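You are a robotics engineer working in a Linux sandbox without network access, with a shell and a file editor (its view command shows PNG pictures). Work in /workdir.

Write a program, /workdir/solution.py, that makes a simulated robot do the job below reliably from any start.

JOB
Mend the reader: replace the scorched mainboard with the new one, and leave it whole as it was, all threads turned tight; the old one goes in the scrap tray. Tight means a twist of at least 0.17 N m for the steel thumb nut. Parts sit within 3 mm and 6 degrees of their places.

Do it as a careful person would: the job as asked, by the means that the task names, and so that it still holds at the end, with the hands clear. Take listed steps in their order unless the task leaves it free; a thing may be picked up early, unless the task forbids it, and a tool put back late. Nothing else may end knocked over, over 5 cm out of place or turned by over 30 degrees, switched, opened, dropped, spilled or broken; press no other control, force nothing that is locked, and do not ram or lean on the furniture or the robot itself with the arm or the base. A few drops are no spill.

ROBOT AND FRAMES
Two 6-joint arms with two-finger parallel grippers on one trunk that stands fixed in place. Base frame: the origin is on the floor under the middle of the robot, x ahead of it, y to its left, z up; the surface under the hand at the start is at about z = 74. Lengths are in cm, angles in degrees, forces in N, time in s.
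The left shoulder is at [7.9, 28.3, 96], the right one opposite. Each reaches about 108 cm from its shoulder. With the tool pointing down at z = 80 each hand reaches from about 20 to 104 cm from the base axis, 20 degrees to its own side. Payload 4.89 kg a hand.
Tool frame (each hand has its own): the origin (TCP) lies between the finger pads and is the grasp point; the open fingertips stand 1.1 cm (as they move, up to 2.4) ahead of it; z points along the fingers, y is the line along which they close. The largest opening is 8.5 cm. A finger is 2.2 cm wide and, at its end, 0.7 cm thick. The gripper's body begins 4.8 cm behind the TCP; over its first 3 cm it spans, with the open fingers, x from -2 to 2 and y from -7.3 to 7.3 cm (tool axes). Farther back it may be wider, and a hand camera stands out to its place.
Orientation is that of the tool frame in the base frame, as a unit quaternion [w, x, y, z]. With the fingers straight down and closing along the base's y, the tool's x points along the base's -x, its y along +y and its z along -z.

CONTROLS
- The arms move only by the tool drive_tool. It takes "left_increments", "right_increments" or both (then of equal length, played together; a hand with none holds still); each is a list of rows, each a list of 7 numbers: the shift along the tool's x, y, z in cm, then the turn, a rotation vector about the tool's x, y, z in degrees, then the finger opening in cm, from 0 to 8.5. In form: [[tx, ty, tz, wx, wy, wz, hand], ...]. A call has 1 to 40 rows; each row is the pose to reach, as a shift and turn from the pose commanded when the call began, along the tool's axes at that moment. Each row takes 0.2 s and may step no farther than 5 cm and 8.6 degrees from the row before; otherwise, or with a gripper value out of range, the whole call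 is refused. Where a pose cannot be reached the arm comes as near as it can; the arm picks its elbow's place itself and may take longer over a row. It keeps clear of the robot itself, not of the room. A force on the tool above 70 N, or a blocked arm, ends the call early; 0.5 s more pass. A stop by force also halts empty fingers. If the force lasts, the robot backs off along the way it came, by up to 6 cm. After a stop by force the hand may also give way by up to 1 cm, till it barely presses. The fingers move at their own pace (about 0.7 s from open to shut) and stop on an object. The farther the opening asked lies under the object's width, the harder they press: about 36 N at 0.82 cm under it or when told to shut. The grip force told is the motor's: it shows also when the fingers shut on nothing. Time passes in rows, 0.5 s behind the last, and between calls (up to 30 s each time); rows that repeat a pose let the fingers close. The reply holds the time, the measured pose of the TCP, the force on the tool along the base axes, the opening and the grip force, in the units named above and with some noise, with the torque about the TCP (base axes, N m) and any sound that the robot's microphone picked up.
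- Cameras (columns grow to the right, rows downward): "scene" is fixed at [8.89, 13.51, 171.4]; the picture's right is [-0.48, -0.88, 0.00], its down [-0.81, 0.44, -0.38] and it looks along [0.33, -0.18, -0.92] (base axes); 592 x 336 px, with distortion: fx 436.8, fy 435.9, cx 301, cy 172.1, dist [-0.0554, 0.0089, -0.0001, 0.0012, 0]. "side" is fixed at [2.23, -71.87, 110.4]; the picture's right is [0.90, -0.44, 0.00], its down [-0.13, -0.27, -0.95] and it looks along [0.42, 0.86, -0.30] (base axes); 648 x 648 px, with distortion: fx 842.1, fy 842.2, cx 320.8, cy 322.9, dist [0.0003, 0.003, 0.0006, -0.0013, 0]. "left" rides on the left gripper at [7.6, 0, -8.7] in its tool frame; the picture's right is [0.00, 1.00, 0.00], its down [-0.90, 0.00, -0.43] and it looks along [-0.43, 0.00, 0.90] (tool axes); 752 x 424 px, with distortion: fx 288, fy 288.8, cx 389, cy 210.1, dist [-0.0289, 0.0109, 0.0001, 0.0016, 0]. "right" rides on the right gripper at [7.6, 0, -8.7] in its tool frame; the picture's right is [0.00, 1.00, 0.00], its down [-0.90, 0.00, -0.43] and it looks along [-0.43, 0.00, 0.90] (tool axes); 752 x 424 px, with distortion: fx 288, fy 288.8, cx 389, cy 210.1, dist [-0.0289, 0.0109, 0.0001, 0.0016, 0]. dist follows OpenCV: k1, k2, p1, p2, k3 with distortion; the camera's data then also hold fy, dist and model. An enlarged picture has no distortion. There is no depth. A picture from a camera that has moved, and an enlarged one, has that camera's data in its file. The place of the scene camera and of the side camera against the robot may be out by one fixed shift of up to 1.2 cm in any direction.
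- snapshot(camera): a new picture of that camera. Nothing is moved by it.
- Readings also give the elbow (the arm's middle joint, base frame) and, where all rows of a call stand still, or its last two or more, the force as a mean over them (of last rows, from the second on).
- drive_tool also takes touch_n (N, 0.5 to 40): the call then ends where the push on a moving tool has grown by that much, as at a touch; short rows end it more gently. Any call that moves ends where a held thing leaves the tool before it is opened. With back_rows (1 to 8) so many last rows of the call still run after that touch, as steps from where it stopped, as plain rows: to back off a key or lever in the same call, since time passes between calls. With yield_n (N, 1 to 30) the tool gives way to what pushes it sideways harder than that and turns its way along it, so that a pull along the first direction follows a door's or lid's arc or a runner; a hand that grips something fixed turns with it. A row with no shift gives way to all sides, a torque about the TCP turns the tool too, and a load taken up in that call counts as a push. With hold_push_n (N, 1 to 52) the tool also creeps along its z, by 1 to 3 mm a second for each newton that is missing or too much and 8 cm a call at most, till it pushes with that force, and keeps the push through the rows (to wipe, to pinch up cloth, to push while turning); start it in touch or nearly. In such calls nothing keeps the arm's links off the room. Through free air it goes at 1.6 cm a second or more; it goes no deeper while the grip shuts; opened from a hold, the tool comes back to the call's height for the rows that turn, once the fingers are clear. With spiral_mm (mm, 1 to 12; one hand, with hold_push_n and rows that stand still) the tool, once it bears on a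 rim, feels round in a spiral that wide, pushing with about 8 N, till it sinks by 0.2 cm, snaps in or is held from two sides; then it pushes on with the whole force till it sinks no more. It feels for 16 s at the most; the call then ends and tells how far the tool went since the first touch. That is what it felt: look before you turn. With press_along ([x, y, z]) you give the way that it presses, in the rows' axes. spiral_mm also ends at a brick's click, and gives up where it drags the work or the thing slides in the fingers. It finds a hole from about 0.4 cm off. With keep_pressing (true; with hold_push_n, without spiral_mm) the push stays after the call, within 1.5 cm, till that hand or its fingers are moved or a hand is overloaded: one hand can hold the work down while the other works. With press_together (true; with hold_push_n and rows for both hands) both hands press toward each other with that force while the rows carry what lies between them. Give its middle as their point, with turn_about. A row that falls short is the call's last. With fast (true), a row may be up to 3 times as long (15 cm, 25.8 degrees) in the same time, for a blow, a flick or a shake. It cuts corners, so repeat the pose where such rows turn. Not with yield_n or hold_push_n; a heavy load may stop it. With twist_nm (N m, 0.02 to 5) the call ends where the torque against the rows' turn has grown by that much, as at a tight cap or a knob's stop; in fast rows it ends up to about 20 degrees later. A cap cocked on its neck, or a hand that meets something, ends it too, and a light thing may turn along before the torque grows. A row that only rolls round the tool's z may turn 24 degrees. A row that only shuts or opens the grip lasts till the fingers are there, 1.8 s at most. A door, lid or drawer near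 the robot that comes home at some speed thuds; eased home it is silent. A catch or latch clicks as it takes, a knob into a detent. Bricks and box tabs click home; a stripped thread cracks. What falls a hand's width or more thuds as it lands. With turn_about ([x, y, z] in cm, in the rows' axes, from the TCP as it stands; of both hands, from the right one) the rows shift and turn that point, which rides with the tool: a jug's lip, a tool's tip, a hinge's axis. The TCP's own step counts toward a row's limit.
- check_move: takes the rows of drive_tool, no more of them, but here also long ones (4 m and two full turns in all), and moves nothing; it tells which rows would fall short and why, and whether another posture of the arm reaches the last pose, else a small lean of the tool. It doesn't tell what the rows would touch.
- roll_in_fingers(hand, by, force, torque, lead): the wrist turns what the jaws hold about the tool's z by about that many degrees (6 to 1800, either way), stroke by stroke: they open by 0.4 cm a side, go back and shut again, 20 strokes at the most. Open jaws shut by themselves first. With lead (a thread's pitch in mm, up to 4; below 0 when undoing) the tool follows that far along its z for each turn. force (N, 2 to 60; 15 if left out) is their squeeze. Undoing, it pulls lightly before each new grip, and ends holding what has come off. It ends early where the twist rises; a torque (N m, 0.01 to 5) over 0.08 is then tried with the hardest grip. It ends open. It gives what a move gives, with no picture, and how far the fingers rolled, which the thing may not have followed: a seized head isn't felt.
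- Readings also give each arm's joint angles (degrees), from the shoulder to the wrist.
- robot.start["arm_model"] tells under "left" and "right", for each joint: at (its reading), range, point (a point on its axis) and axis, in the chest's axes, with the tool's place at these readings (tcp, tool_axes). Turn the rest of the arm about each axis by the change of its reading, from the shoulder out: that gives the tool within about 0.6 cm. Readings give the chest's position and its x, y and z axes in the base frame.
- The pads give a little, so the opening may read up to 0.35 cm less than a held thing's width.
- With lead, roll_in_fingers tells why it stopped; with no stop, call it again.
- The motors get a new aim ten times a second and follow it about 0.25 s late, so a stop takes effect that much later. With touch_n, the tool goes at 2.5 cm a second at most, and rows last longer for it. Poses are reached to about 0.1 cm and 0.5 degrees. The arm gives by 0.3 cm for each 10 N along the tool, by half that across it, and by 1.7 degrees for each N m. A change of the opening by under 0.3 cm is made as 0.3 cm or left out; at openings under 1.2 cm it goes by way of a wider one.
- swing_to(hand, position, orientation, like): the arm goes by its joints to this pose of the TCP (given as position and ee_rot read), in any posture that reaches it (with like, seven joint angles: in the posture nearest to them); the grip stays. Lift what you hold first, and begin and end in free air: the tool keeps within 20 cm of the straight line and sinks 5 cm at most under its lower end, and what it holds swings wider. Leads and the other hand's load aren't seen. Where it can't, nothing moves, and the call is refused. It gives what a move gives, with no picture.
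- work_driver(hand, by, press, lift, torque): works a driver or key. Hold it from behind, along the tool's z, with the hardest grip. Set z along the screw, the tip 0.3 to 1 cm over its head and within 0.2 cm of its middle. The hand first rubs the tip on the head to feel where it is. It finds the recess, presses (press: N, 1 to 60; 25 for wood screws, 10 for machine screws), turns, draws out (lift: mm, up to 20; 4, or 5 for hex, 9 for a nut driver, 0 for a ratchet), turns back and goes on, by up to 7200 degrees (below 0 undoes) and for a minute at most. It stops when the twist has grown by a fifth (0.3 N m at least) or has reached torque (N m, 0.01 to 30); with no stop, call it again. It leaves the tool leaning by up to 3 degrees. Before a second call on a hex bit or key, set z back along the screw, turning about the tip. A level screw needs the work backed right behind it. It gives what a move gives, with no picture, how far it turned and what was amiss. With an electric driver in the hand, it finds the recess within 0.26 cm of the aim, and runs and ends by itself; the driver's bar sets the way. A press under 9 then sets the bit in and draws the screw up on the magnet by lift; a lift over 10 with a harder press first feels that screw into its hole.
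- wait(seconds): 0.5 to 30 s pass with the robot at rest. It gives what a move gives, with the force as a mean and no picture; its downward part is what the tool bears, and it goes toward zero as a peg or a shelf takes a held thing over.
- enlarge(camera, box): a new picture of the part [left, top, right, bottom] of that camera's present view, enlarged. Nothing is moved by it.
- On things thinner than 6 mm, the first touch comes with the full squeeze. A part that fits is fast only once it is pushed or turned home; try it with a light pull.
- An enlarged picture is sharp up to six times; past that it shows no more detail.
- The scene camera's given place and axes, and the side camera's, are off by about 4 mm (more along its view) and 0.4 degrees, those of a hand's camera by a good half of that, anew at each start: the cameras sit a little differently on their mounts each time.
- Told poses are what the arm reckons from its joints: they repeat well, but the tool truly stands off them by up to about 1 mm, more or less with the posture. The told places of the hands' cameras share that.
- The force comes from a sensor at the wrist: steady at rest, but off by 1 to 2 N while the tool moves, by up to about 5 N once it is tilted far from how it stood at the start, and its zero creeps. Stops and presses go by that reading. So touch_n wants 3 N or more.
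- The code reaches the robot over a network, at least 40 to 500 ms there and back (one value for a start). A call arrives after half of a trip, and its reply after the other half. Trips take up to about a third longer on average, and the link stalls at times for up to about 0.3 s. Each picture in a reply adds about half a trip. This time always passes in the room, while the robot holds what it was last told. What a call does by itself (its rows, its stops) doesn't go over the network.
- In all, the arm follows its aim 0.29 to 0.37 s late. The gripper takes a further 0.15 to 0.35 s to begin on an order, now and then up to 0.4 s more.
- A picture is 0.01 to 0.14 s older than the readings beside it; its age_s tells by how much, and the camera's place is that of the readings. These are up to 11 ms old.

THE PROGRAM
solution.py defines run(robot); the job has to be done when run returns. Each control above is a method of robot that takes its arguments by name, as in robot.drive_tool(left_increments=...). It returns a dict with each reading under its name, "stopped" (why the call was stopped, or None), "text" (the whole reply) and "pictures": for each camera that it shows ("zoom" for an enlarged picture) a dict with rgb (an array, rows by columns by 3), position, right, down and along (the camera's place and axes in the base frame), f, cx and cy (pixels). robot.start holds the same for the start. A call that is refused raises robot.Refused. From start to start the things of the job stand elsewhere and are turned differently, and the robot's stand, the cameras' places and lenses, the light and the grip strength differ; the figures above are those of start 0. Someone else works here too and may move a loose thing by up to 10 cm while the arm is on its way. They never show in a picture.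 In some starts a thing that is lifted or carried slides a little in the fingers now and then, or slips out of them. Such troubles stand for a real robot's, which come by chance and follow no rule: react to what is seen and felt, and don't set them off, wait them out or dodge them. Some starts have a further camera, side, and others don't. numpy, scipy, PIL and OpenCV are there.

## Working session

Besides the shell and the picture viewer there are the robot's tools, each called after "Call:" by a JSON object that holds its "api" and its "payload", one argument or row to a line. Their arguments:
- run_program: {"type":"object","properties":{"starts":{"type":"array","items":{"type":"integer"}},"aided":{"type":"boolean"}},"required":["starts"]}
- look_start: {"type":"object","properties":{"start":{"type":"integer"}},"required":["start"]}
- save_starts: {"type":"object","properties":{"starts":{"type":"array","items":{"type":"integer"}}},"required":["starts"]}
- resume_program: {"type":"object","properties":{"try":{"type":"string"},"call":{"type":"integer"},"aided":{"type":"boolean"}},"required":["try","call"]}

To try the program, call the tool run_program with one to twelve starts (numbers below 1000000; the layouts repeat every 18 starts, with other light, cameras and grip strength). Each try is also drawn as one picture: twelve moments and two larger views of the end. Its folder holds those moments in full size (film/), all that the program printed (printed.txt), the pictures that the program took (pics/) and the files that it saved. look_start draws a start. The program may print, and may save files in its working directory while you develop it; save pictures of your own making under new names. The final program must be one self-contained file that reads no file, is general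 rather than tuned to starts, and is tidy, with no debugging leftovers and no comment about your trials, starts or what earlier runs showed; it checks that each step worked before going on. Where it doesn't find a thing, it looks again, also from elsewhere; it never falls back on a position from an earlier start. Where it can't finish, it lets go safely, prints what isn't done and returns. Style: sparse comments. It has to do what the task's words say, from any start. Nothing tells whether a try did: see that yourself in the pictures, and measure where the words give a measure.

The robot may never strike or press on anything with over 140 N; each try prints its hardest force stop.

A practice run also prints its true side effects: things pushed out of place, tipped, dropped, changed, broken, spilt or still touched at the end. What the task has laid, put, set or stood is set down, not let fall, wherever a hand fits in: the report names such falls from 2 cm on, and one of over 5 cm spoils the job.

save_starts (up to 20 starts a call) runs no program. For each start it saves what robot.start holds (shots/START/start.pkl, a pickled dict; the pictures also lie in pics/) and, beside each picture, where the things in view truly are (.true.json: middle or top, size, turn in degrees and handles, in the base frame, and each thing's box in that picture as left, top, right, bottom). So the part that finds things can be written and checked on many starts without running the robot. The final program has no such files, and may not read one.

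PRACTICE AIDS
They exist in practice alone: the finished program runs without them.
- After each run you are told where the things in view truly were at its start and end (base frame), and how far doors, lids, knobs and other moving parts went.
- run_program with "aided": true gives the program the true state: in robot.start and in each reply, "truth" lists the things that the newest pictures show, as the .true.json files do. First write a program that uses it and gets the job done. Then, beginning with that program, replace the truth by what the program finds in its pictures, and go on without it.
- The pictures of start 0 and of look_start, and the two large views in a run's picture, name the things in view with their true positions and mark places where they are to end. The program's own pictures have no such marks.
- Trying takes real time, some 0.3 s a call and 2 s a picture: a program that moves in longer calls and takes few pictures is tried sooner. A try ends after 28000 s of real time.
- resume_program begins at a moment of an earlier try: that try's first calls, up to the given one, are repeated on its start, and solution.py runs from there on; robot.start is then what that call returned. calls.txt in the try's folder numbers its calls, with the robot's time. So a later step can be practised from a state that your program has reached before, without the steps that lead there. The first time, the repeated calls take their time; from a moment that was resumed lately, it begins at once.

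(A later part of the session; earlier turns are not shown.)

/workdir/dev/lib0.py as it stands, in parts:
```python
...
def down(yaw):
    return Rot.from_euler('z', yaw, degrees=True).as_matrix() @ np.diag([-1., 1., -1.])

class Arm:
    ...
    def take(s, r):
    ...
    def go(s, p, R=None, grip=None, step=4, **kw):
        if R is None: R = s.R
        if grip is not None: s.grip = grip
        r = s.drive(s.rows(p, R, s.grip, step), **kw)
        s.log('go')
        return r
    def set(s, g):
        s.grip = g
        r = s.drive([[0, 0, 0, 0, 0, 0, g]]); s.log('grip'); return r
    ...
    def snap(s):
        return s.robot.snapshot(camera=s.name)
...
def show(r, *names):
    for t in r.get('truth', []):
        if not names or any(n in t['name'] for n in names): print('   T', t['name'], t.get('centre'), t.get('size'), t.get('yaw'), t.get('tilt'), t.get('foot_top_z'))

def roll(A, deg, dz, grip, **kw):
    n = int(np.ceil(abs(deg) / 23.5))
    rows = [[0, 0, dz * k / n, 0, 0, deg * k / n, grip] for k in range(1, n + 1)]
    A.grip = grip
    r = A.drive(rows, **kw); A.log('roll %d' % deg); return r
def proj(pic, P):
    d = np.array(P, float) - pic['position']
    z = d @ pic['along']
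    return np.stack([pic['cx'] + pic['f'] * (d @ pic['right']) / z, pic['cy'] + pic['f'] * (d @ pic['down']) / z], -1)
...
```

View /workdir/m.png

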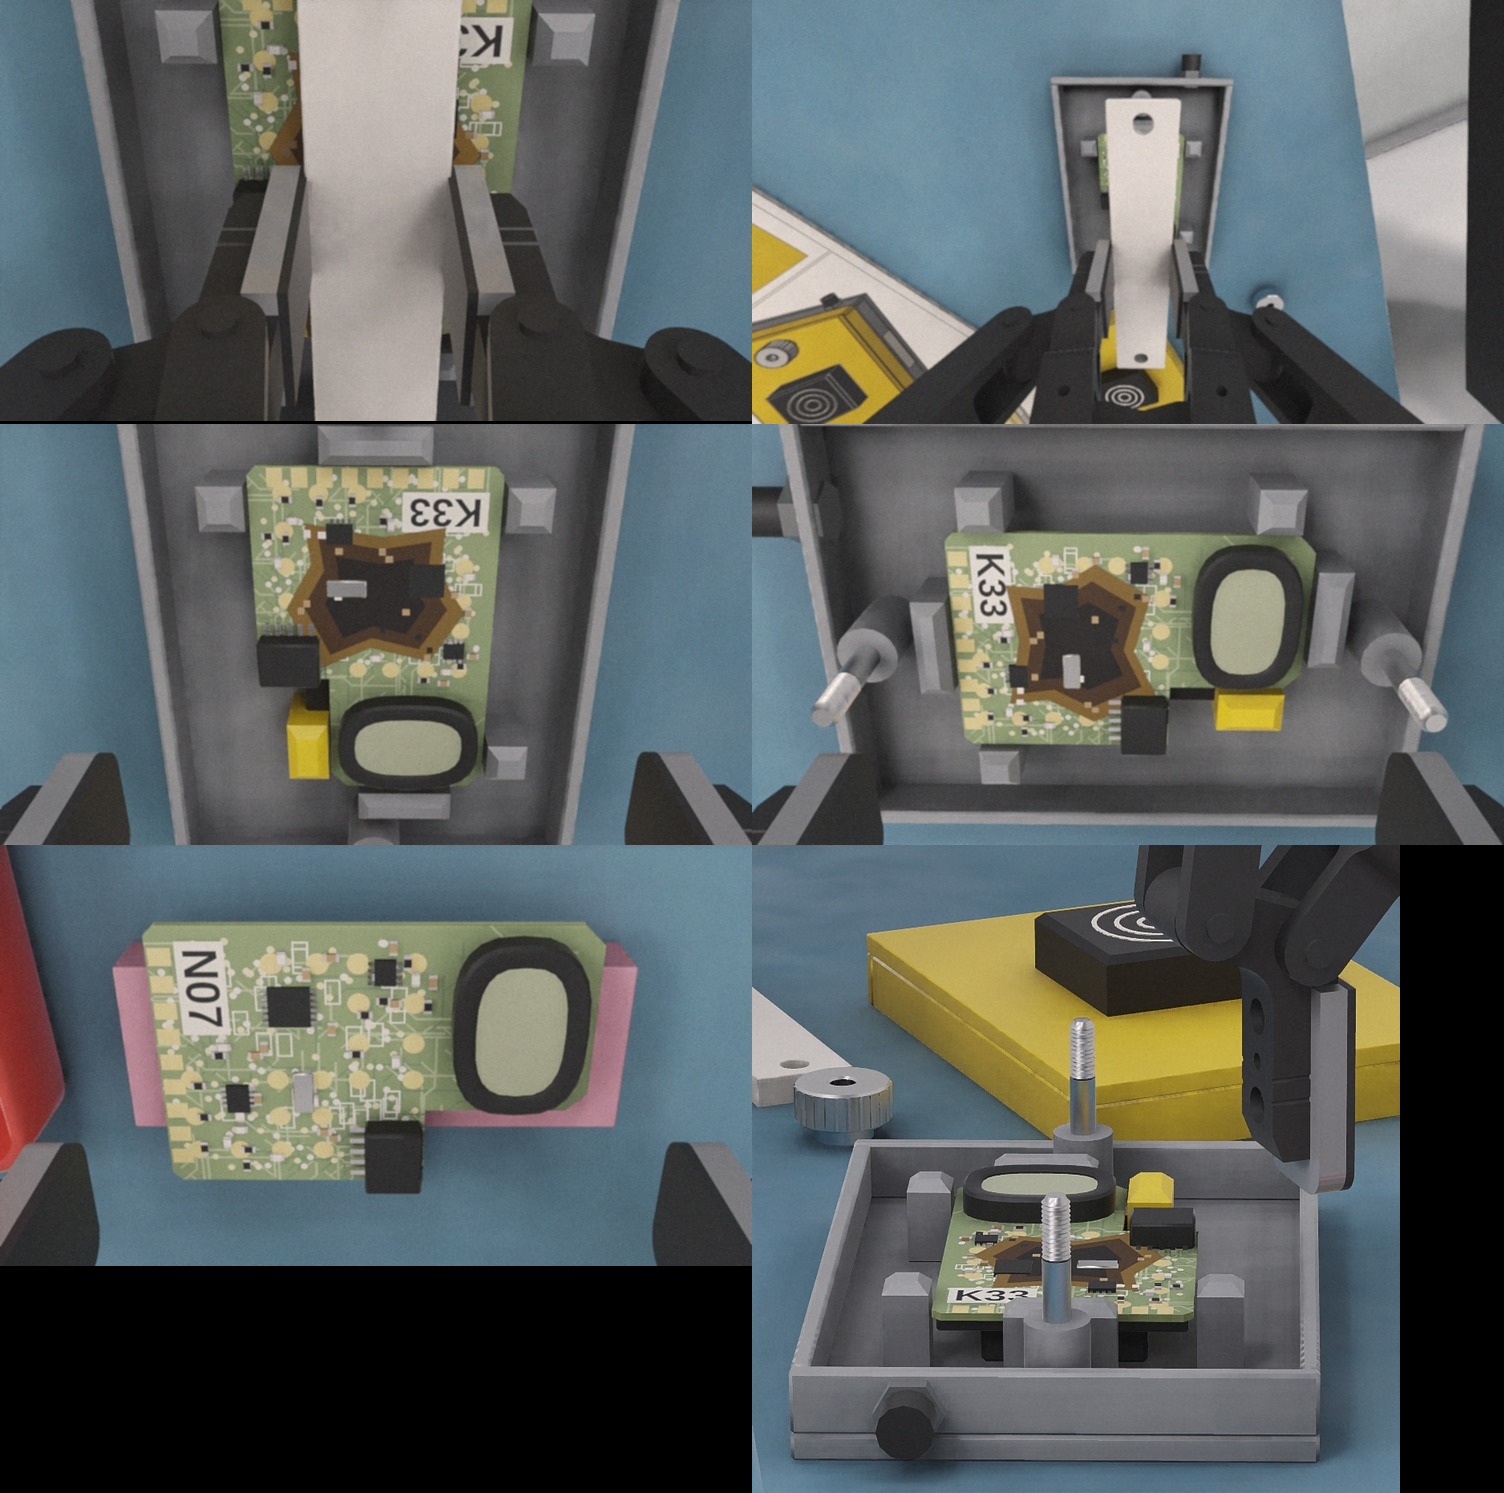

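```bash
cd /workdir; cat > dev/rect.py <<'EOF'
import numpy as np, cv2, pickle
def project(pic,P):
    d=np.asarray(P,float)-pic['position']
    z=d@pic['along']; x=d@pic['right']/z; y=d@pic['down']/z
    if 'dist' in pic:
        k1,k2,p1,p2,k3=pic['dist']; r=x*x+y*y; g=1+k1*r+k2*r*r+k3*r**3
        x,y=x*g+2*p1*x*y+p2*(r+2*x*x), y*g+p1*(r+2*y*y)+2*p2*x*y
    return np.stack([pic['cx']+pic['f']*x,pic['cy']+pic.get('fy',pic['f'])*y],-1),z
if __name__=='__main__':
    tiles=[]
    for s in range(18):
        d=pickle.load(open(f'shots/{s}/start.pkl','rb'))
        X,Y=np.meshgrid(np.arange(135,15,-0.5),np.arange(70,-70,-0.5),indexing='ij')
        uv,z=project(d['pictures']['scene'],np.stack([X,Y,74+0*X],-1))
        im=cv2.remap(d['pictures']['scene']['rgb'],uv[...,0].astype('f'),uv[...,1].astype('f'),cv2.INTER_LINEAR)
        for x in range(20,135,20): cv2.putText(im,str(x),(0,int((135-x)*2)),0,0.3,(255,0,0))
        for y in range(-60,70,20): cv2.putText(im,str(y),(int((70-y)*2),235),0,0.3,(255,0,0))
        cv2.putText(im,str(s),(130,15),0,0.6,(255,0,255),2)
        tiles.append(im)
    M=np.vstack([np.hstack(tiles[i:i+6]) for i in range(0,18,6)])
    cv2.imwrite('m.png',M[...,::-1])
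EOF
python3 dev/rect.py; python3 - <<'EOF'
import pickle
for s in range(18):
    d=pickle.load(open(f'/workdir/shots/{s}/start.pkl','rb'))
    print(s,[(k,v['rgb'].shape[:2],v['f']) for k,v in d['pictures'].items() if k in('scene','left','right')], d['left_joint angles'][6], d['right_joint angles'][6],d['left_ee_rot'])
EOF
```

```text
0 [('scene', (336, 592), 436.8), ('right', (424, 752), 288.0), ('left', (424, 752), 288.0)] -7.9 22.7 [0.001, 0.0, 1.0, 0.0]
1 [('scene', (336, 592), 436.8), ('right', (424, 752), 288.0), ('left', (424, 752), 288.0)] -3.6 6.3 [0.0, 0.0, 1.0, -0.001]
2 [('scene', (336, 592), 415.4), ('right', (424, 752), 288.0), ('left', (424, 752), 288.0)] -25.8 36.0 [0.0, 0.0, 1.0, 0.001]
3 [('scene', (336, 592), 318.5), ('right', (424, 752), 288.0), ('left', (424, 752), 288.0)] -5.1 3.8 [0.0, 0.001, 1.0, 0.0]
4 [('scene', (336, 592), 402.0), ('right', (424, 752), 288.0), ('left', (424, 752), 288.0)] -8.5 21.7 [0.0, 0.0, 1.0, 0.0]
5 [('scene', (336, 592), 424.2), ('right', (424, 752), 288.0), ('left', (424, 752), 288.0)] -11.4 17.2 [0.0, 0.0, 1.0, 0.0]
6 [('scene', (336, 592), 436.8), ('right', (424, 752), 288.0), ('left', (424, 752), 288.0)] -9.7 23.8 [-0.001, 0.0, 1.0, 0.0]
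7 [('scene', (336, 592), 436.8), ('right', (424, 752), 288.0), ('left', (424, 752), 288.0)] -3.1 12.1 [0.0, 0.0, 1.0, 0.0]
8 [('scene', (336, 592), 342.5), ('right', (424, 752), 288.0), ('left', (424, 752), 288.0)] -10.2 6.9 [0.0, 0.0, 1.0, 0.0]
9 [('scene', (336, 592), 397.3), ('right', (424, 752), 288.0), ('left', (424, 752), 288.0)] -1.6 19.9 [0.0, 0.0, 1.0, -0.001]
10 [('scene', (336, 592), 430.3), ('right', (424, 752), 288.0), ('left', (424, 752), 288.0)] 0.4 16.1 [0.0, 0.0, 1.0, 0.0]
11 [('scene', (336, 592), 375.2), ('right', (424, 752), 288.0), ('left', (424, 752), 288.0)] 11.0 -1.7 [0.0, 0.002, 1.0, 0.002]
12 [('scene', (336, 592), 352.4), ('right', (424, 752), 288.0), ('left', (424, 752), 288.0)] -17.3 7.8 [-0.001, 0.0, 1.0, 0.001]
13 [('scene', (336, 592), 366.7), ('right', (424, 752), 288.0), ('left', (424, 752), 288.0)] -22.0 20.0 [0.0, 0.001, 1.0, 0.0]
14 [('scene', (336, 592), 421.1), ('right', (424, 752), 288.0), ('left', (424, 752), 288.0)] -5.9 11.0 [0.0, 0.0, 1.0, 0.0]
15 [('scene', (336, 592), 423.5), ('right', (424, 752), 288.0), ('left', (424, 752), 288.0)] 8.0 0.9 [0.0, 0.0, 1.0, 0.0]
16 [('scene', (336, 592), 379.2), ('right', (424, 752), 288.0), ('left', (424, 752), 288.0)] -12.7 21.4 [0.0, 0.0, 1.0, -0.001]
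17 [('scene', (336, 592), 405.5), ('right', (424, 752), 288.0), ('left', (424, 752), 288.0)] -13.2 13.0 [0.0, 0.001, 1.0, 0.0]
```

View /workdir/m.png

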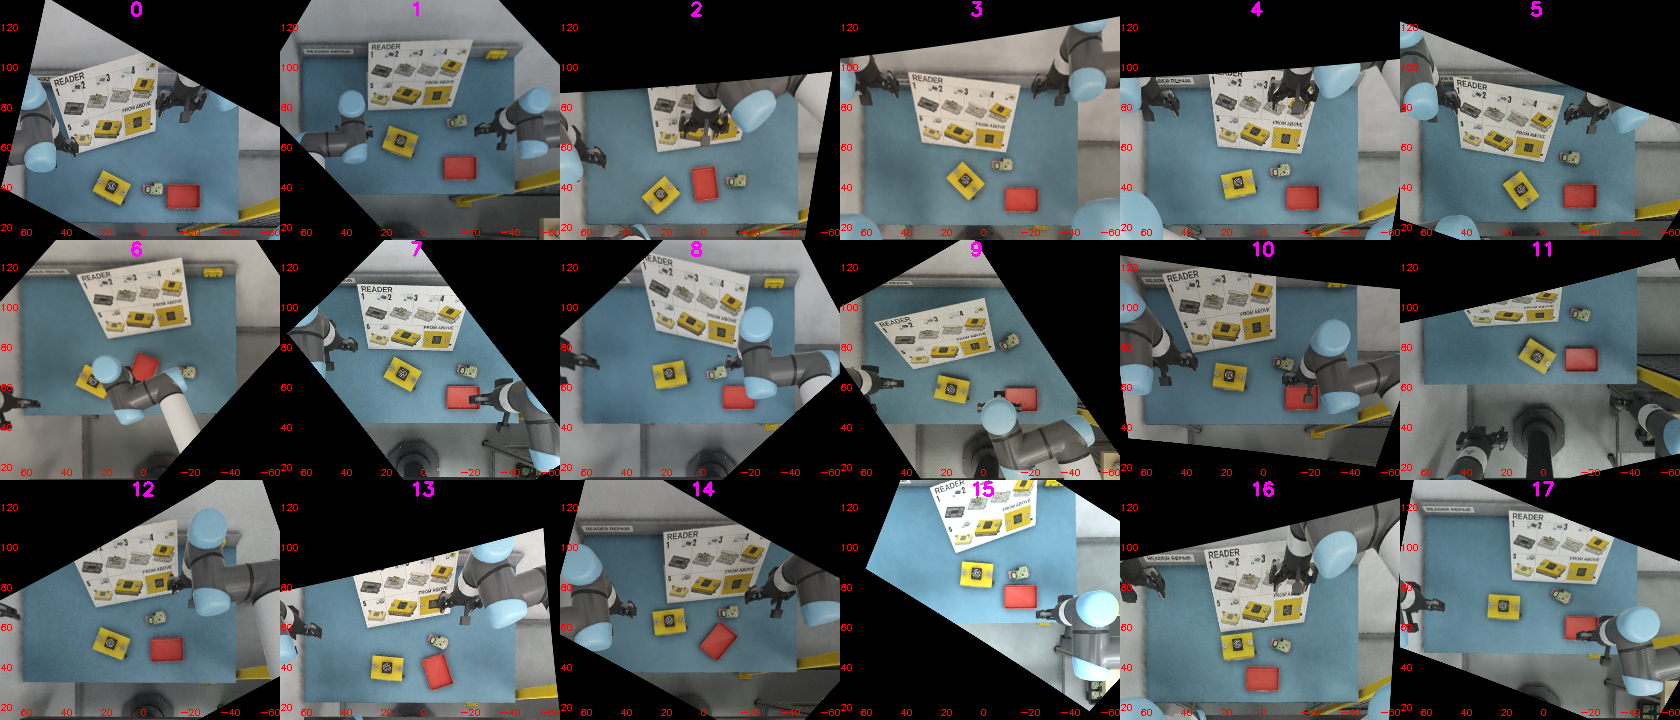

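```bash
cd /workdir; cat > dev/e6.py <<'EOF'
D = []
def rec(A, tag, P, size):
    A.take(A.robot.wait(seconds=0.5))
    cam = A.p + A.R @ [7.6, 0, -8.7]
    pic = dict(position=cam, right=A.R @ [0, 1, 0], down=A.R @ [-0.9026, 0, -0.4305], along=A.R @ [-0.4305, 0, 0.9026], f=288, cx=389, cy=210)
    u, v = proj(pic, P)
    h = size / 2 * pic['f'] / ((np.array(P) - cam) @ pic['along'])
    w = h * 752 / 424
    box = [int(max(0, u - w)), int(max(0, v - h)), int(min(752, u + w)), int(min(424, v + h))]
    r = A.robot.enlarge(camera=A.name, box=box)
    D.append(dict(tag=tag, pic=r['pictures']['zoom'], p=A.p, R=A.R, gap=A.gap, truth=r.get('truth'), box=box))
def run(robot):
    A = Arm(robot, 'left'); A.grip = 8.5
    A.go([45, 15, 88], down(0))
    def views(tag, P, size, yaws, z, fwd=0):
        for y in yaws:
            R = down(y)
            A.go(np.array([P[0], P[1], z]) - R[:, 0] * fwd, R)
            rec(A, tag, P, size)
    views('cover', [50, 33, 76], 14, (0, -90, 0, 90, 150), 84, 2)
    views('cover', [50, 33, 76], 16, (45,), 92, 0)
    views('bar', [40, 40, 74.8], 15, (90, 0, -60), 81, 4)
    views('nut', [34, 30, 75.5], 5, (-60, 0, 90), 79.5, 1)
    views('housing', [39.6, 15.2, 76], 16, (64, 140, 64, -26, -116, -26), 85, 3)
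    views('new', [40, -5.5, 76], 10, (-3, -93, -3, 87), 81, 2)
    A.go([39.6, 15.2, 86], down(64), grip=7)
    X = np.array([-0.438, -0.899, 0])
    g = np.array([39.6, 15.2, 77.3]) + 0.6 * X
    for i in range(4):
        A.go(g + [0, 0, 4], down(64))
    A.go(g, down(64), step=0.5, touch_n=4)
    rec(A, 'pre', g - [0, 0, 1.3], 10)
    r = A.set(5.3); show(r, 'board', 'housing')
    rec(A, 'held', g - [0, 0, 1.3], 10)
    r = A.go(g + [0, 0, 6], step=0.5); show(r, 'board', 'housing')
    rec(A, 'held', g + [0, 0, 4.7], 10)
    A.go([36, -20.3, 86], down(90))
    A.snap()
    A.go([36, -20.3, 80], down(90))
    r = A.go([36, -20.3, 75.5], down(90), step=0.3, touch_n=4); show(r, 'board', 'tray')
    r = A.set(6.5); show(r, 'board', 'tray')
    A.snap()
    A.go([36, -20.3, 86], grip=6.5); A.grip = 8.5
    rec(A, 'tray', [36, -20.3, 75], 18)
    views('empty', [39.6, 15.2, 76], 16, (64, 140, 64, -26, -116, -26), 85, 3)
    pickle.dump(D, open('data.pkl', 'wb'))
    robot.wait(seconds=0.5)
EOF
cat dev/lib0.py dev/e6.py > solution.py
```

```text
(no output)
```

Call:
{"api": "resume_program", "payload": {
  "try": "runs/007_start0",
  "call": 185,
  "aided": true
}}

```text
start 0: the program ran to its end; ended at 638 s after 109 calls; force stops 0; side effects: none; picture: runs/008_start0/film.png
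truly, at the start (base frame, cm): reader housing middle [39.4, 14.5, 76.7], turned -117.0 degrees; mainboard middle [40.0, -5.5, 75.9], turned -3.0 degrees; yellow cover middle [39.7, 15.1, 77.8], turned -117.0 degrees; steel thumb nut middle [42.5, 20.6, 78.8], turned -117.0 degrees; steel thumb nut middle [37.0, 9.7, 78.8], turned -117.0 degrees; scrap tray top [36.0, -20.3, 74.4], turned -90.0 degrees; spare rest middle [40.0, -5.5, 74.7], turned -93.0 degrees; leaflet middle [72.7, 16.3, 87.3], turned -74.0 degrees; scrap tray middle [36.0, -20.3, 75.3], turned -90.0 degrees
truly, at the end (base frame, cm): reader housing middle [39.3, 14.6, 76.7], turned -116.0 degrees; mainboard middle [40.0, -5.5, 75.9], turned -3.0 degrees; white clamp bar middle [40.0, 40.0, 74.4], turned -90.0 degrees; yellow cover middle [48.2, 38.2, 75.8], turned -90.0 degrees; steel thumb nut middle [39.8, 30.0, 74.7], turned -180.0 degrees; steel thumb nut middle [34.0, 30.0, 74.7], turned 15.0 degrees; scorched mainboard middle [36.0, -19.6, 74.9], turned 0.0 degrees; scrap tray top [36.0, -20.3, 74.4], turned -90.0 degrees; spare rest middle [40.0, -5.5, 74.7], turned -93.0 degrees; leaflet middle [72.7, 16.3, 87.3], turned -74.0 degrees; scrap tray middle [36.0, -20.3, 75.3], turned -90.0 degrees
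 7.0 gf 0.1 F [ 0.4 -0.4  1. ] T [ 0.08  0.09 -0.02]  
go 585.1 [39.31 14.7  77.33] yaw 64.0 gap 7.0 gf 0.0 F [ 0.9 -0.1  1. ] T [ 0.02  0.16 -0.01]  
grip 588.5 [39.33 14.69 77.34] yaw 64.0 gap 5.6 gf 16.9 F [0.8 0.  0.8] T [ 0.03  0.11 -0.03]  
   T reader housing [39.3, 14.6, 76.7] [16.3, 11.0, 5.4] -116.0 0 [74.0, 79.4]
   T mainboard [40.0, -5.5, 75.9] [5.6, 8.4, 1.0] -3.0 0 [75.4, 76.4]
   T scorched mainboard [39.5, 15.2, 76.1] [5.6, 8.4, 1.0] -26.0 0 [75.6, 76.7]
go 593.5 [39.28 14.7  83.25] yaw 64.0 gap 5.6 gf 16.9 F [ 1.  -0.5  0.4] T [ 0.08  0.16 -0.04]  
   T reader housing [39.3, 14.6, 76.7] [16.3, 11.0, 5.4] -116.0 0 [74.0, 79.4]
   T mainboard [40.0, -5.5, 75.9] [5.6, 8.4, 1.0] -3.0 0 [75.4, 76.4]
   T scorched mainboard [39.5, 15.2, 82.0] [5.6, 8.4, 1.0] -26.0 0 [81.5, 82.6]
go 597.8 [ 36.04 -20.43  85.98] yaw 89.8 gap 5.6 gf 17.8 F [ 0.8 -0.2  0.5] T [ 0.03  0.16 -0.01]  
go 599.5 [ 35.98 -20.18  79.94] yaw 90.4 gap 5.6 gf 17.1 F [0.7 0.3 0.5] T [-0.03  0.15 -0.01]  
go 603.1 [ 36.05 -20.26  76.48] yaw 89.8 gap 5.6 gf 17.4 F [ 0.3 -1.   1.4] T [ 0.07  0.04 -0.02] stopped in row 14 (left hand): the force on the tool changed by as muc 
   T mainboard [40.0, -5.5, 75.9] [5.6, 8.4, 1.0] -3.0 0 [75.4, 76.4]
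   T scorched mainboard [36.0, -19.6, 75.3] [5.6, 8.4, 1.0] 0.0 0 [74.7, 75.8]
   T scrap tray None [14.8, 10.4] -90.0 None None
   T scrap tray [36.0, -20.3, 75.3] [16.0, 11.5, 2.6] -90.0 0 [74.0, 76.6]
grip 604.5 [ 36.05 -20.25  76.48] yaw 89.8 gap 6.52 gf 0.1 F [ 0.3 -0.5  0.9] T [0.08 0.08 0.  ]  
   T mainboard [40.0, -5.5, 75.9] [5.6, 8.4, 1.0] -3.0 0 [75.4, 76.4]
   T scorched mainboard [36.0, -19.6, 74.9] [5.6, 8.4, 1.0] 0.0 0 [74.4, 75.4]
   T scrap tray None [14.8, 10.4] -90.0 None None
   T scrap tray [36.0, -20.3, 75.3] [16.0, 11.5, 2.6] -90.0 0 [74.0, 76.6]
go 606.3 [ 35.97 -20.3   85.96] yaw 89.9 gap 6.52 gf 0.1 F [ 0.9 -0.1  0.7] T [ 0.03  0.14 -0.02]  
go 610.9 [40.91 17.84 84.94] yaw 64.1 gap 8.53 gf 0.1 F [-0.1 -0.7  1.3] T [ 0.11  0.   -0.02]  
go 615.4 [37.33 17.16 85.06] yaw 139.8 gap 8.53 gf 0.1 F [0.9 0.3 0.9] T [-0.03  0.15 -0.01]  
go 619.8 [40.86 17.87 84.97] yaw 63.9 gap 8.53 gf 0.0 F [ 0.4 -0.5  0.7] T [ 0.07  0.08 -0.02]  
go 624.9 [42.35 13.92 85.01] yaw -26.0 gap 8.53 gf 0.1 F [ 0.4 -0.6  1.4] T [ 0.09  0.09 -0.03]  
go 629.7 [38.27 12.55 84.98] yaw -116.1 gap 8.53 gf 0.1 F [ 1.1 -0.4  1.3] T [ 0.1   0.18 -0.03]  
go 634.7 [42.27 13.9  84.97] yaw -26.2 gap 8.53 gf 0.0 F [-0.2 -1.1  0.8] T [ 0.15 -0.02 -0.02]
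```

```bash
cd /workdir; ls runs/008_start0/; tail -1 runs/008_start0/calls.txt; grep -n -B0 -A16 'gap 7.0' runs/008_start0/printed.txt | cut -c1-150 | head -30
```

```text
calls.txt
data.pkl
film
film.png
pics
printed.txt
solution.py
294 637.6 s wait
24:go 578.2 [39.62 15.16 86.04] yaw 63.9 gap 7.0 gf 0.0 F [0.6 0.4 1.2] T [-0.04  0.11 -0.02]  
25:go 579.5 [39.3  14.67 81.29] yaw 64.0 gap 7.0 gf 0.0 F [ 0.3 -0.4  0.5] T [ 0.07  0.08 -0.01]  
26:go 580.5 [39.31 14.69 81.28] yaw 64.0 gap 7.0 gf 0.1 F [ 0.1 -0.1  0.8] T [ 0.04  0.05 -0.01]  
27:go 581.6 [39.4  14.62 81.3 ] yaw 64.0 gap 7.0 gf 0.2 F [0.7 0.  0.5] T [ 0.01  0.13 -0.02]  
28:go 582.6 [39.33 14.67 81.29] yaw 64.0 gap 7.0 gf 0.1 F [ 0.4 -0.4  1. ] T [ 0.08  0.09 -0.02]  
29:go 585.1 [39.31 14.7  77.33] yaw 64.0 gap 7.0 gf 0.0 F [ 0.9 -0.1  1. ] T [ 0.02  0.16 -0.01]  
30-grip 588.5 [39.33 14.69 77.34] yaw 64.0 gap 5.6 gf 16.9 F [0.8 0.  0.8] T [ 0.03  0.11 -0.03]  
31-   T reader housing [39.3, 14.6, 76.7] [16.3, 11.0, 5.4] -116.0 0 [74.0, 79.4]
32-   T mainboard [40.0, -5.5, 75.9] [5.6, 8.4, 1.0] -3.0 0 [75.4, 76.4]
33-   T scorched mainboard [39.5, 15.2, 76.1] [5.6, 8.4, 1.0] -26.0 0 [75.6, 76.7]
34-go 593.5 [39.28 14.7  83.25] yaw 64.0 gap 5.6 gf 16.9 F [ 1.  -0.5  0.4] T [ 0.08  0.16 -0.04]  
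35-   T reader housing [39.3, 14.6, 76.7] [16.3, 11.0, 5.4] -116.0 0 [74.0, 79.4]
36-   T mainboard [40.0, -5.5, 75.9] [5.6, 8.4, 1.0] -3.0 0 [75.4, 76.4]
37-   T scorched mainboard [39.5, 15.2, 82.0] [5.6, 8.4, 1.0] -26.0 0 [81.5, 82.6]
38-go 597.8 [ 36.04 -20.43  85.98] yaw 89.8 gap 5.6 gf 17.8 F [ 0.8 -0.2  0.5] T [ 0.03  0.16 -0.01]  
39-go 599.5 [ 35.98 -20.18  79.94] yaw 90.4 gap 5.6 gf 17.1 F [0.7 0.3 0.5] T [-0.03  0.15 -0.01]  
40-go 603.1 [ 36.05 -20.26  76.48] yaw 89.8 gap 5.6 gf 17.4 F [ 0.3 -1.   1.4] T [ 0.07  0.04 -0.02] stopped in row 14 (left hand): the force on the t
41-   T mainboard [40.0, -5.5, 75.9] [5.6, 8.4, 1.0] -3.0 0 [75.4, 76.4]
42-   T scorched mainboard [36.0, -19.6, 75.3] [5.6, 8.4, 1.0] 0.0 0 [74.7, 75.8]
43-   T scrap tray None [14.8, 10.4] -90.0 None None
44-   T scrap tray [36.0, -20.3, 75.3] [16.0, 11.5, 2.6] -90.0 0 [74.0, 76.6]
45-grip 604.5 [ 36.05 -20.25  76.48] yaw 89.8 gap 6.52 gf 0.1 F [ 0.3 -0.5  0.9] T [0.08 0.08 0.  ]  
```

```bash
cd /workdir; cp runs/008_start0/data.pkl dev/d008.pkl; python3 - <<'EOF'
import pickle,numpy as np,cv2
D=pickle.load(open('dev/d008.pkl','rb'))
for i,d in enumerate(D):
    c=[t['centre'] for t in d['truth'] if t['name']=='yellow cover']
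    print(i,d['tag'],d['p'],c,d['pic']['f'],end=' | ' if i%2==0 else '\n')
ims=[cv2.resize(d['pic']['rgb'],(282,158),interpolation=cv2.INTER_AREA) for d in D]
while len(ims)%6: ims.append(ims[0]*0)
cv2.imwrite('m.png',np.vstack([np.hstack(ims[i:i+6]) for i in range(0,len(ims),6)])[...,::-1])
EOF
head -8 runs/008_start0/printed.txt | cut -c1-140
```

```text
0 cover [52.03 33.04 84.1 ] [[48.2, 38.2, 75.8]] 518.7 | 1 cover [50.08 31.02 83.97] [[48.2, 38.2, 75.8]] 518.7
2 cover [51.98 32.94 84.02] [[48.2, 38.2, 75.8]] 518.8 | 3 cover [49.99 35.07 84.  ] [[48.2, 38.2, 75.8]] 516.4
4 cover [48.21 33.99 83.98] [[48.2, 38.2, 75.8]] 516.4 | 5 cover [50.04 32.94 91.97] [[48.2, 38.2, 75.8]] 662.3
6 bar [39.94 43.97 81.02] [[48.2, 38.2, 75.8]] 414.0 | 7 bar [44.   40.05 81.01] [[48.2, 38.2, 75.8]] 411.2
8 bar [41.98 36.57 81.02] [[48.2, 38.2, 75.8]] 412.6 | 9 nut [34.46 29.15 79.51] [[48.2, 38.2, 75.8]] 1209.2
10 nut [35.05 30.01 79.5 ] [[48.2, 38.2, 75.8]] 1197.1 | 11 nut [33.93 30.98 79.49] [[48.2, 38.2, 75.8]] 1205.3
12 housing [40.92 17.86 84.98] [[48.2, 38.2, 75.8]] 463.1 | 13 housing [37.37 17.16 84.99] [[48.2, 38.2, 75.8]] 463.1
14 housing [40.84 17.89 84.98] [[48.2, 38.2, 75.8]] 462.9 | 15 housing [42.33 13.94 85.01] [[48.2, 38.2, 75.8]] 464.9
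16 housing [38.31 12.47 85.01] [[48.2, 38.2, 75.8]] 462.9 | 17 housing [42.22 13.87 85.  ] [[48.2, 38.2, 75.8]] 464.9
18 new [42.09 -5.54 80.92] [[48.2, 38.2, 75.8]] 611.1 | 19 new [39.91 -7.58 81.11] [[48.2, 38.2, 75.8]] 617.7
20 new [42.06 -5.57 80.97] [[48.2, 38.2, 75.8]] 611.1 | 21 new [40.03 -3.48 80.95] [[48.2, 38.2, 75.8]] 611.1
22 pre [39.31 14.7  77.35] [[48.2, 38.2, 75.8]] 509.4 | 23 held [39.33 14.69 77.34] [[48.2, 38.2, 75.8]] 511.6
24 held [39.27 14.7  83.23] [[48.2, 38.2, 75.8]] 507.3 | 25 tray [ 35.99 -20.3   86.02] [[48.2, 38.2, 75.8]] 484.6
26 empty [40.9  17.85 84.91] [[48.2, 38.2, 75.8]] 461.3 | 27 empty [37.33 17.16 85.05] [[48.2, 38.2, 75.8]] 464.9
28 empty [40.86 17.86 84.98] [[48.2, 38.2, 75.8]] 462.9 | 29 empty [42.37 13.92 85.01] [[48.2, 38.2, 75.8]] 464.9
30 empty [38.29 12.55 84.96] [[48.2, 38.2, 75.8]] 462.9 | 31 empty [42.27 13.91 84.97] [[48.2, 38.2, 75.8]] 463.1
go 477.1 [44.93 14.97 88.05] yaw 0.1 gap 8.48 gf 0.0 F [ 0.6 -0.3  0.7] T [ 0.05  0.09 -0.01]  
go 479.0 [52.02 33.1  84.09] yaw 0.2 gap 8.48 gf 0.0 F [ 0.2 -0.9  0.5] T [ 0.15  0.04 -0.02]  
go 484.1 [50.08 31.01 83.98] yaw -90.2 gap 8.53 gf 0.0 F [ 0.  -0.2  0.4] T [ 0.06  0.03 -0.01]  
go 489.0 [51.99 32.95 84.02] yaw -0.1 gap 8.48 gf 0.1 F [ 0.4 -0.6  1.3] T [ 0.09  0.08 -0.02]  
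go 493.9 [49.98 35.07 83.99] yaw 90.1 gap 8.48 gf 0.1 F [ 1.  -0.9  0.9] T [ 0.15  0.17 -0.02]  
go 498.0 [48.19 33.98 83.97] yaw 150.1 gap 8.48 gf 0.1 F [ 0.8 -0.4  1. ] T [ 0.07  0.15 -0.02]  
go 503.4 [50.04 32.93 91.98] yaw 44.9 gap 8.53 gf 0.0 F [0.5 0.1 0.8] T [-0.02  0.1  -0.04]  
go 507.4 [39.86 44.01 81.03] yaw 90.0 gap 8.48 gf 0.2 F [ 0.2 -0.4  1.4] T [ 0.07  0.06 -0.02]  
```

View /workdir/m.png

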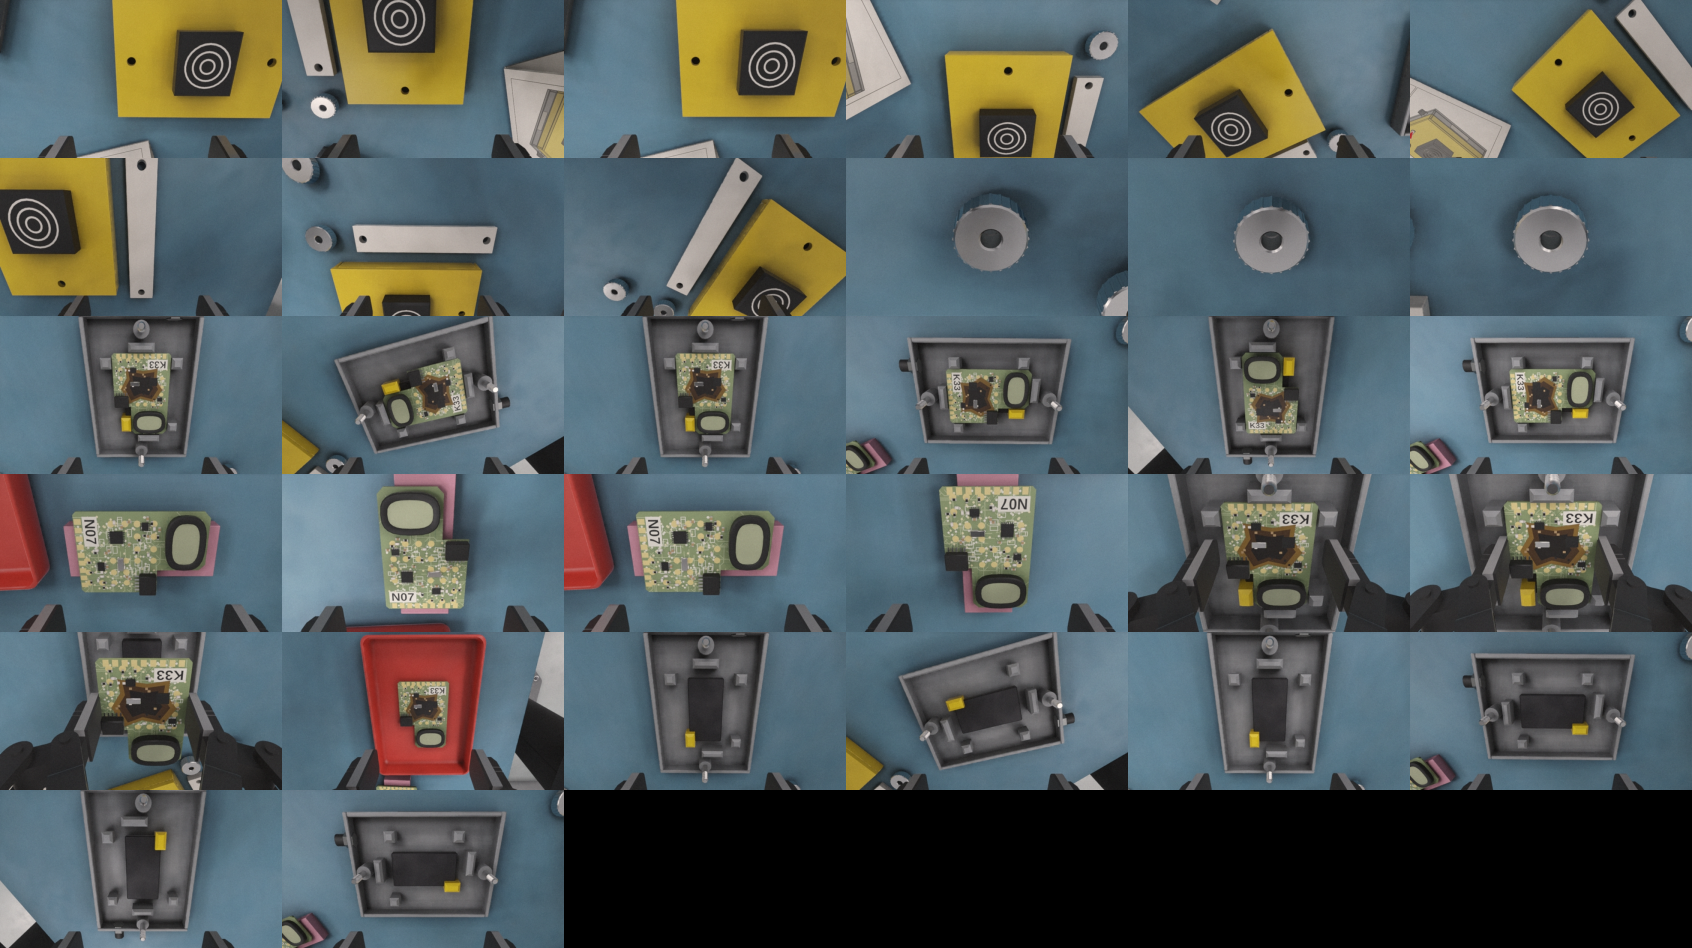

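```bash
cd /workdir; cat > dev/e7.py <<'EOF'
def fine(A, p, R):
    for i in range(3):
        A.go(p, R)
        if np.linalg.norm(A.p - p) < 0.05: break
def run(robot):
    A = Arm(robot, 'left'); A.grip = 7
    c = np.array([39.57, 15.18, 0]); Z = np.array([0, 0, 1.])
    X = down(64)[:, 0]
    b = np.array([40, -5.5, 0]) + 0.6 * down(87)[:, 0]
    A.go(b + 86 * Z, down(87)); fine(A, b + 80 * Z, down(87))
    A.go(b + 77.1 * Z, down(87), step=0.5, touch_n=4)
    r = A.set(5.3); show(r, 'board')
    A.go(b + 84 * Z, step=1)
    g = c + 0.6 * X
    A.go(g + 84 * Z, down(64)); fine(A, g + 79 * Z, down(64))
    r = A.go(g + 76.8 * Z, down(64), step=0.15, touch_n=5); show(r, 'board', 'housing')
    r = A.set(6.6); show(r, 'board', 'housing')
    A.go(g + 86 * Z, step=2)
    b = np.array([40, 40, 0])
    A.go(b + 86 * Z, down(90), grip=3.4); fine(A, b + 79 * Z, down(90))
    A.go(b + 76.55 * Z, down(90), step=0.5, touch_n=4)
    r = A.set(0); show(r, 'bar')
    A.go(b + 84 * Z, step=1)
    A.go(c + 84 * Z, down(64)); fine(A, c + 82.5 * Z, down(64))
    r = A.go(c + 78.7 * Z, down(64), step=0.15, touch_n=5); show(r, 'bar', 'housing')
    r = A.set(3.6); show(r, 'bar', 'housing')
    A.go(c + 86 * Z, step=2)
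    b = np.array([48.2, 38.2, 0])
    A.go(b + 86 * Z, down(0), grip=6.2); fine(A, b + 81 * Z, down(0))
    A.go(b + 78.4 * Z, down(0), step=0.5, touch_n=4)
    r = A.set(0); show(r, 'cover')
    A.go(b + 86 * Z, step=1)
    A.go(c + 86 * Z, down(-26)); fine(A, c + 84.5 * Z, down(-26))
    r = A.go(c + 80 * Z, down(-26), step=0.15, touch_n=6); show(r, 'cover', 'housing')
    r = A.set(6.2); show(r, 'cover', 'housing')
    A.go(c + 86 * Z, step=2)
    b = np.array([34, 30, 0])
    A.go(b + 86 * Z, down(0), grip=3.6); fine(A, b + 79 * Z, down(0))
    A.go(b + 76.65 * Z, down(0), step=0.5, touch_n=4)
    r = A.set(0); show(r, 'nut')
    A.go(b + 84 * Z, step=2)
    s = c + 6.1 * X
    A.go(s + 84 * Z, down(64)); A.go(s + 84 * Z, down(120)); fine(A, s + 82.5 * Z, down(120))
    r = A.go(s + 80.5 * Z, down(120), step=0.1, touch_n=4); show(r, 'nut', 'housing')
    robot.wait(seconds=0.5)
    for k in range(4):
        r = roll(A, 70, 0.02, 0, hold_push_n=4); show(r, 'nut')
    r = A.go(A.p + [0, 0, 0.5], step=0.1, touch_n=3); show(r, 'nut', 'housing')
    robot.wait(seconds=0.5)
EOF
cat dev/lib0.py dev/e7.py > solution.py
```

```text
(no output)
```

Call:
{"api": "resume_program", "payload": {
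  "try": "runs/008_start0",
  "call": 294,
  "aided": true
}}

```text
start 0: the program ran to its end; ended at 746 s after 62 calls; force stops 1, the hardest at 70 N; side effects: rd nut1 is still touched; picture: runs/009_start0/film.png
truly, at the start (base frame, cm): reader housing middle [39.4, 14.5, 76.7], turned -117.0 degrees; mainboard middle [40.0, -5.5, 75.9], turned -3.0 degrees; yellow cover middle [39.7, 15.1, 77.8], turned -117.0 degrees; steel thumb nut middle [42.5, 20.6, 78.8], turned -117.0 degrees; steel thumb nut middle [37.0, 9.7, 78.8], turned -117.0 degrees; scrap tray top [36.0, -20.3, 74.4], turned -90.0 degrees; spare rest middle [40.0, -5.5, 74.7], turned -93.0 degrees; leaflet middle [72.7, 16.3, 87.3], turned -74.0 degrees; scrap tray middle [36.0, -20.3, 75.3], turned -90.0 degrees
truly, at the end (base frame, cm): reader housing middle [40.2, 14.2, 76.7], turned -116.0 degrees; mainboard middle [40.5, 14.7, 76.1], turned -26.0 degrees; white clamp bar middle [40.0, 40.0, 74.4], turned -90.0 degrees; yellow cover middle [39.3, 15.3, 79.4], turned -116.0 degrees; steel thumb nut middle [39.8, 30.0, 74.7], turned -180.0 degrees; scorched mainboard middle [36.0, -19.6, 74.9], turned 0.0 degrees; scrap tray top [36.0, -20.3, 74.4], turned -90.0 degrees; spare rest middle [40.0, -5.5, 74.7], turned -93.0 degrees; scrap tray middle [36.0, -20.3, 75.3], turned -90.0 degrees; leaflet middle [72.7, 16.3, 87.3], turned -74.0 degrees
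 2.32 gf 35.1 F [0.9 0.4 0.5] T [-0.06  0.16 -0.02]  ['stops so far: 1, the hardest at 70 N']
go 731.6 [36.95  9.69 82.56] yaw 120.3 gap 2.32 gf 36.0 F [ 0.  -0.1  5.3] T [0.06 0.08 0.  ]  ['stops so far: 1, the hardest at 70 N']
go 732.7 [36.9   9.7  82.55] yaw 119.8 gap 2.32 gf 35.8 F [0.2 0.5 4. ] T [ 0.05  0.07 -0.02]  ['stops so far: 1, the hardest at 70 N']
go 733.7 [36.91  9.72 82.55] yaw 119.9 gap 2.32 gf 35.7 F [-0.5  1.   7.3] T [ 0.03  0.04 -0.03]  ['stops so far: 1, the hardest at 70 N']
go 735.2 [36.9   9.73 82.55] yaw 119.9 gap 2.32 gf 36.2 F [0.5 0.  2.2] T [ 0.01  0.08 -0.02] stopped in row 3 (left hand): the force on the tool changed by as much ['stops so far: 1, the hardest at 70 N']
   T reader housing [40.2, 14.2, 76.7] [16.3, 11.0, 5.4] -116.0 0 [74.0, 79.4]
   T steel thumb nut [39.8, 30.0, 74.7] [2.4, 2.4, 1.5] -180.0 0 [74.0, 75.5]
   T steel thumb nut [36.8, 9.9, 80.6] [2.4, 2.4, 1.5] 135.0 0 [79.9, 81.4]
roll 70 738.0 [36.81  9.66 82.56] yaw 50.1 gap 2.32 gf 36.1 F [0.2 0.2 1.4] T [ 0.    0.12 -0.02]  ['stops so far: 1, the hardest at 70 N']
   T steel thumb nut [39.8, 30.0, 74.7] [2.4, 2.4, 1.5] -180.0 0 [74.0, 75.5]
   T steel thumb nut [36.9, 9.8, 80.7] [2.4, 2.4, 1.5] 65.0 0 [79.9, 81.4]
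roll 70 739.6 [36.82  9.73 82.54] yaw -20.0 gap 2.32 gf 35.9 F [0.  0.5 3.7] T [ 0.04  0.16 -0.01]  ['stops so far: 1, the hardest at 70 N']
   T steel thumb nut [39.8, 30.0, 74.7] [2.4, 2.4, 1.5] -180.0 0 [74.0, 75.5]
   T steel thumb nut [36.9, 9.7, 80.7] [2.4, 2.4, 1.5] -5.0 1 [79.9, 81.5]
roll 70 741.1 [36.87  9.68 82.5 ] yaw -89.9 gap 2.32 gf 35.5 F [-1.6  2.   8.4] T [ 0.01  0.09 -0.03]  ['stops so far: 1, the hardest at 70 N']
   T steel thumb nut [39.8, 30.0, 74.7] [2.4, 2.4, 1.5] -180.0 0 [74.0, 75.5]
   T steel thumb nut [36.8, 9.6, 80.7] [2.4, 2.4, 1.5] -75.0 1 [79.9, 81.4]
roll 70 742.8 [36.91  9.73 82.51] yaw -160.0 gap 2.32 gf 35.7 F [0.3 0.2 1.7] T [ 0.01  0.05 -0.01]  ['stops so far: 1, the hardest at 70 N']
   T steel thumb nut [39.8, 30.0, 74.7] [2.4, 2.4, 1.5] -180.0 0 [74.0, 75.5]
   T steel thumb nut [36.7, 9.7, 80.7] [2.4, 2.4, 1.5] -145.0 1 [79.9, 81.4]
go 744.6 [36.9   9.71 82.92] yaw -159.9 gap 2.32 gf 36.0 F [ 0.4 -0.1  0.3] T [ 0.01  0.09 -0.03]  ['stops so far: 1, the hardest at 70 N']
   T reader housing [40.2, 14.2, 76.7] [16.3, 11.0, 5.4] -116.0 0 [74.0, 79.4]
   T steel thumb nut [39.8, 30.0, 74.7] [2.4, 2.4, 1.5] -180.0 0 [74.0, 75.5]
   T steel thumb nut [36.7, 9.7, 81.1] [2.4, 2.4, 1.5] -145.0 1 [80.3, 81.9]
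```

```bash
cd /workdir; tail -1 runs/009_start0/calls.txt; grep -B1 -E '^   T' runs/009_start0/printed.txt | grep -v '^--' | cut -c1-125 | head -36
```

```text
356 745.9 s wait
grip 648.6 [39.95 -6.14 77.1 ] yaw 86.8 gap 5.6 gf 16.9 F [ 0.6 -0.2  1. ] T [ 0.04  0.1  -0.01]  
   T mainboard [40.0, -5.5, 75.9] [5.6, 8.4, 1.0] -3.0 0 [75.4, 76.5]
   T scorched mainboard [36.0, -19.6, 74.9] [5.6, 8.4, 1.0] 0.0 0 [74.4, 75.4]
go 660.1 [39.33 14.6  77.27] yaw 63.9 gap 5.6 gf 17.3 F [ 0.5 -0.2  1.2] T [ 0.    0.07 -0.02] stopped in row 15 (left hand):
   T reader housing [39.3, 14.6, 76.7] [16.3, 11.0, 5.4] -116.0 0 [74.0, 79.4]
   T mainboard [39.5, 15.2, 76.1] [5.6, 8.4, 1.0] -26.0 1 [75.6, 76.7]
   T scorched mainboard [36.0, -19.6, 74.9] [5.6, 8.4, 1.0] 0.0 0 [74.4, 75.4]
grip 661.6 [39.33 14.6  77.26] yaw 63.9 gap 6.59 gf 0.0 F [ 0.5 -0.4  0.9] T [ 0.06  0.1  -0.02]  
   T reader housing [39.3, 14.6, 76.7] [16.3, 11.0, 5.4] -116.0 0 [74.0, 79.4]
   T mainboard [39.5, 15.2, 76.1] [5.6, 8.4, 1.0] -26.0 0 [75.6, 76.6]
   T scorched mainboard [36.0, -19.6, 74.9] [5.6, 8.4, 1.0] 0.0 0 [74.4, 75.4]
grip 672.6 [40.   39.95 77.8 ] yaw 90.1 gap 0.0 gf 28.7 F [ 0.2 -0.2  1.1] T [ 0.04  0.05 -0.02]  ['stops so far: 1, the hard
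   T white clamp bar [40.0, 40.0, 74.4] [13.8, 2.6, 0.8] -90.0 0 [74.0, 74.8]
go 686.5 [39.55 15.14 78.68] yaw 64.1 gap 0.0 gf 29.1 F [ 0.5 -0.3  1.2] T [ 0.05  0.1  -0.01]  ['stops so far: 1, the hardes
   T reader housing [39.3, 14.6, 76.7] [16.3, 11.0, 5.4] -116.0 0 [74.0, 79.4]
   T white clamp bar [40.0, 40.0, 74.4] [13.8, 2.6, 0.8] -90.0 0 [74.0, 74.8]
grip 688.1 [39.53 15.15 78.68] yaw 64.1 gap 3.56 gf 0.1 F [-0.3  0.1  1.2] T [ 0.09  0.18 -0.02]  ['stops so far: 1, the hard
   T reader housing [40.2, 14.2, 76.7] [16.3, 11.0, 5.4] -116.0 0 [74.0, 79.4]
   T white clamp bar [40.0, 40.0, 74.4] [13.8, 2.6, 0.8] -90.0 0 [74.0, 74.8]
grip 700.0 [48.18 38.23 78.42] yaw -0.2 gap 4.8 gf 35.7 F [ 0.8 -0.7  0.9] T [ 0.08  0.14 -0.02]  ['stops so far: 1, the hard
   T yellow cover [48.2, 38.2, 75.8] [15.0, 11.0, 3.6] -90.0 0 [74.0, 77.6]
go 712.3 [39.57 15.21 82.31] yaw -26.0 gap 4.8 gf 36.0 F [ 0.6 -0.6  1.2] T [ 0.03  0.11 -0.01] stopped in row 18 (left hand)
   T reader housing [40.2, 14.2, 76.7] [16.3, 11.0, 5.4] -116.0 0 [74.0, 79.4]
   T yellow cover [39.6, 15.2, 79.7] [15.0, 11.0, 3.6] -116.0 0 [77.9, 81.5]
grip 713.8 [39.56 15.21 82.31] yaw -26.0 gap 6.24 gf 0.1 F [ 0.6 -0.6  1.8] T [ 0.09  0.11 -0.01]  ['stops so far: 1, the har
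   T reader housing [40.2, 14.2, 76.7] [16.3, 11.0, 5.4] -116.0 0 [74.0, 79.4]
   T yellow cover [39.4, 15.3, 79.4] [15.0, 11.0, 3.6] -116.0 19 [75.9, 82.9]
grip 723.8 [33.93 29.96 76.69] yaw 0.2 gap 2.32 gf 35.6 F [ 0.2 -0.1  1. ] T [ 0.03  0.05 -0.02]  ['stops so far: 1, the hard
   T steel thumb nut [39.8, 30.0, 74.7] [2.4, 2.4, 1.5] -180.0 0 [74.0, 75.5]
   T steel thumb nut [34.0, 29.9, 74.8] [2.4, 2.4, 1.5] 15.0 1 [74.0, 75.5]
go 735.2 [36.9   9.73 82.55] yaw 119.9 gap 2.32 gf 36.2 F [0.5 0.  2.2] T [ 0.01  0.08 -0.02] stopped in row 3 (left hand): t
   T reader housing [40.2, 14.2, 76.7] [16.3, 11.0, 5.4] -116.0 0 [74.0, 79.4]
   T steel thumb nut [39.8, 30.0, 74.7] [2.4, 2.4, 1.5] -180.0 0 [74.0, 75.5]
   T steel thumb nut [36.8, 9.9, 80.6] [2.4, 2.4, 1.5] 135.0 0 [79.9, 81.4]
roll 70 738.0 [36.81  9.66 82.56] yaw 50.1 gap 2.32 gf 36.1 F [0.2 0.2 1.4] T [ 0.    0.12 -0.02]  ['stops so far: 1, the har
   T steel thumb nut [39.8, 30.0, 74.7] [2.4, 2.4, 1.5] -180.0 0 [74.0, 75.5]
```

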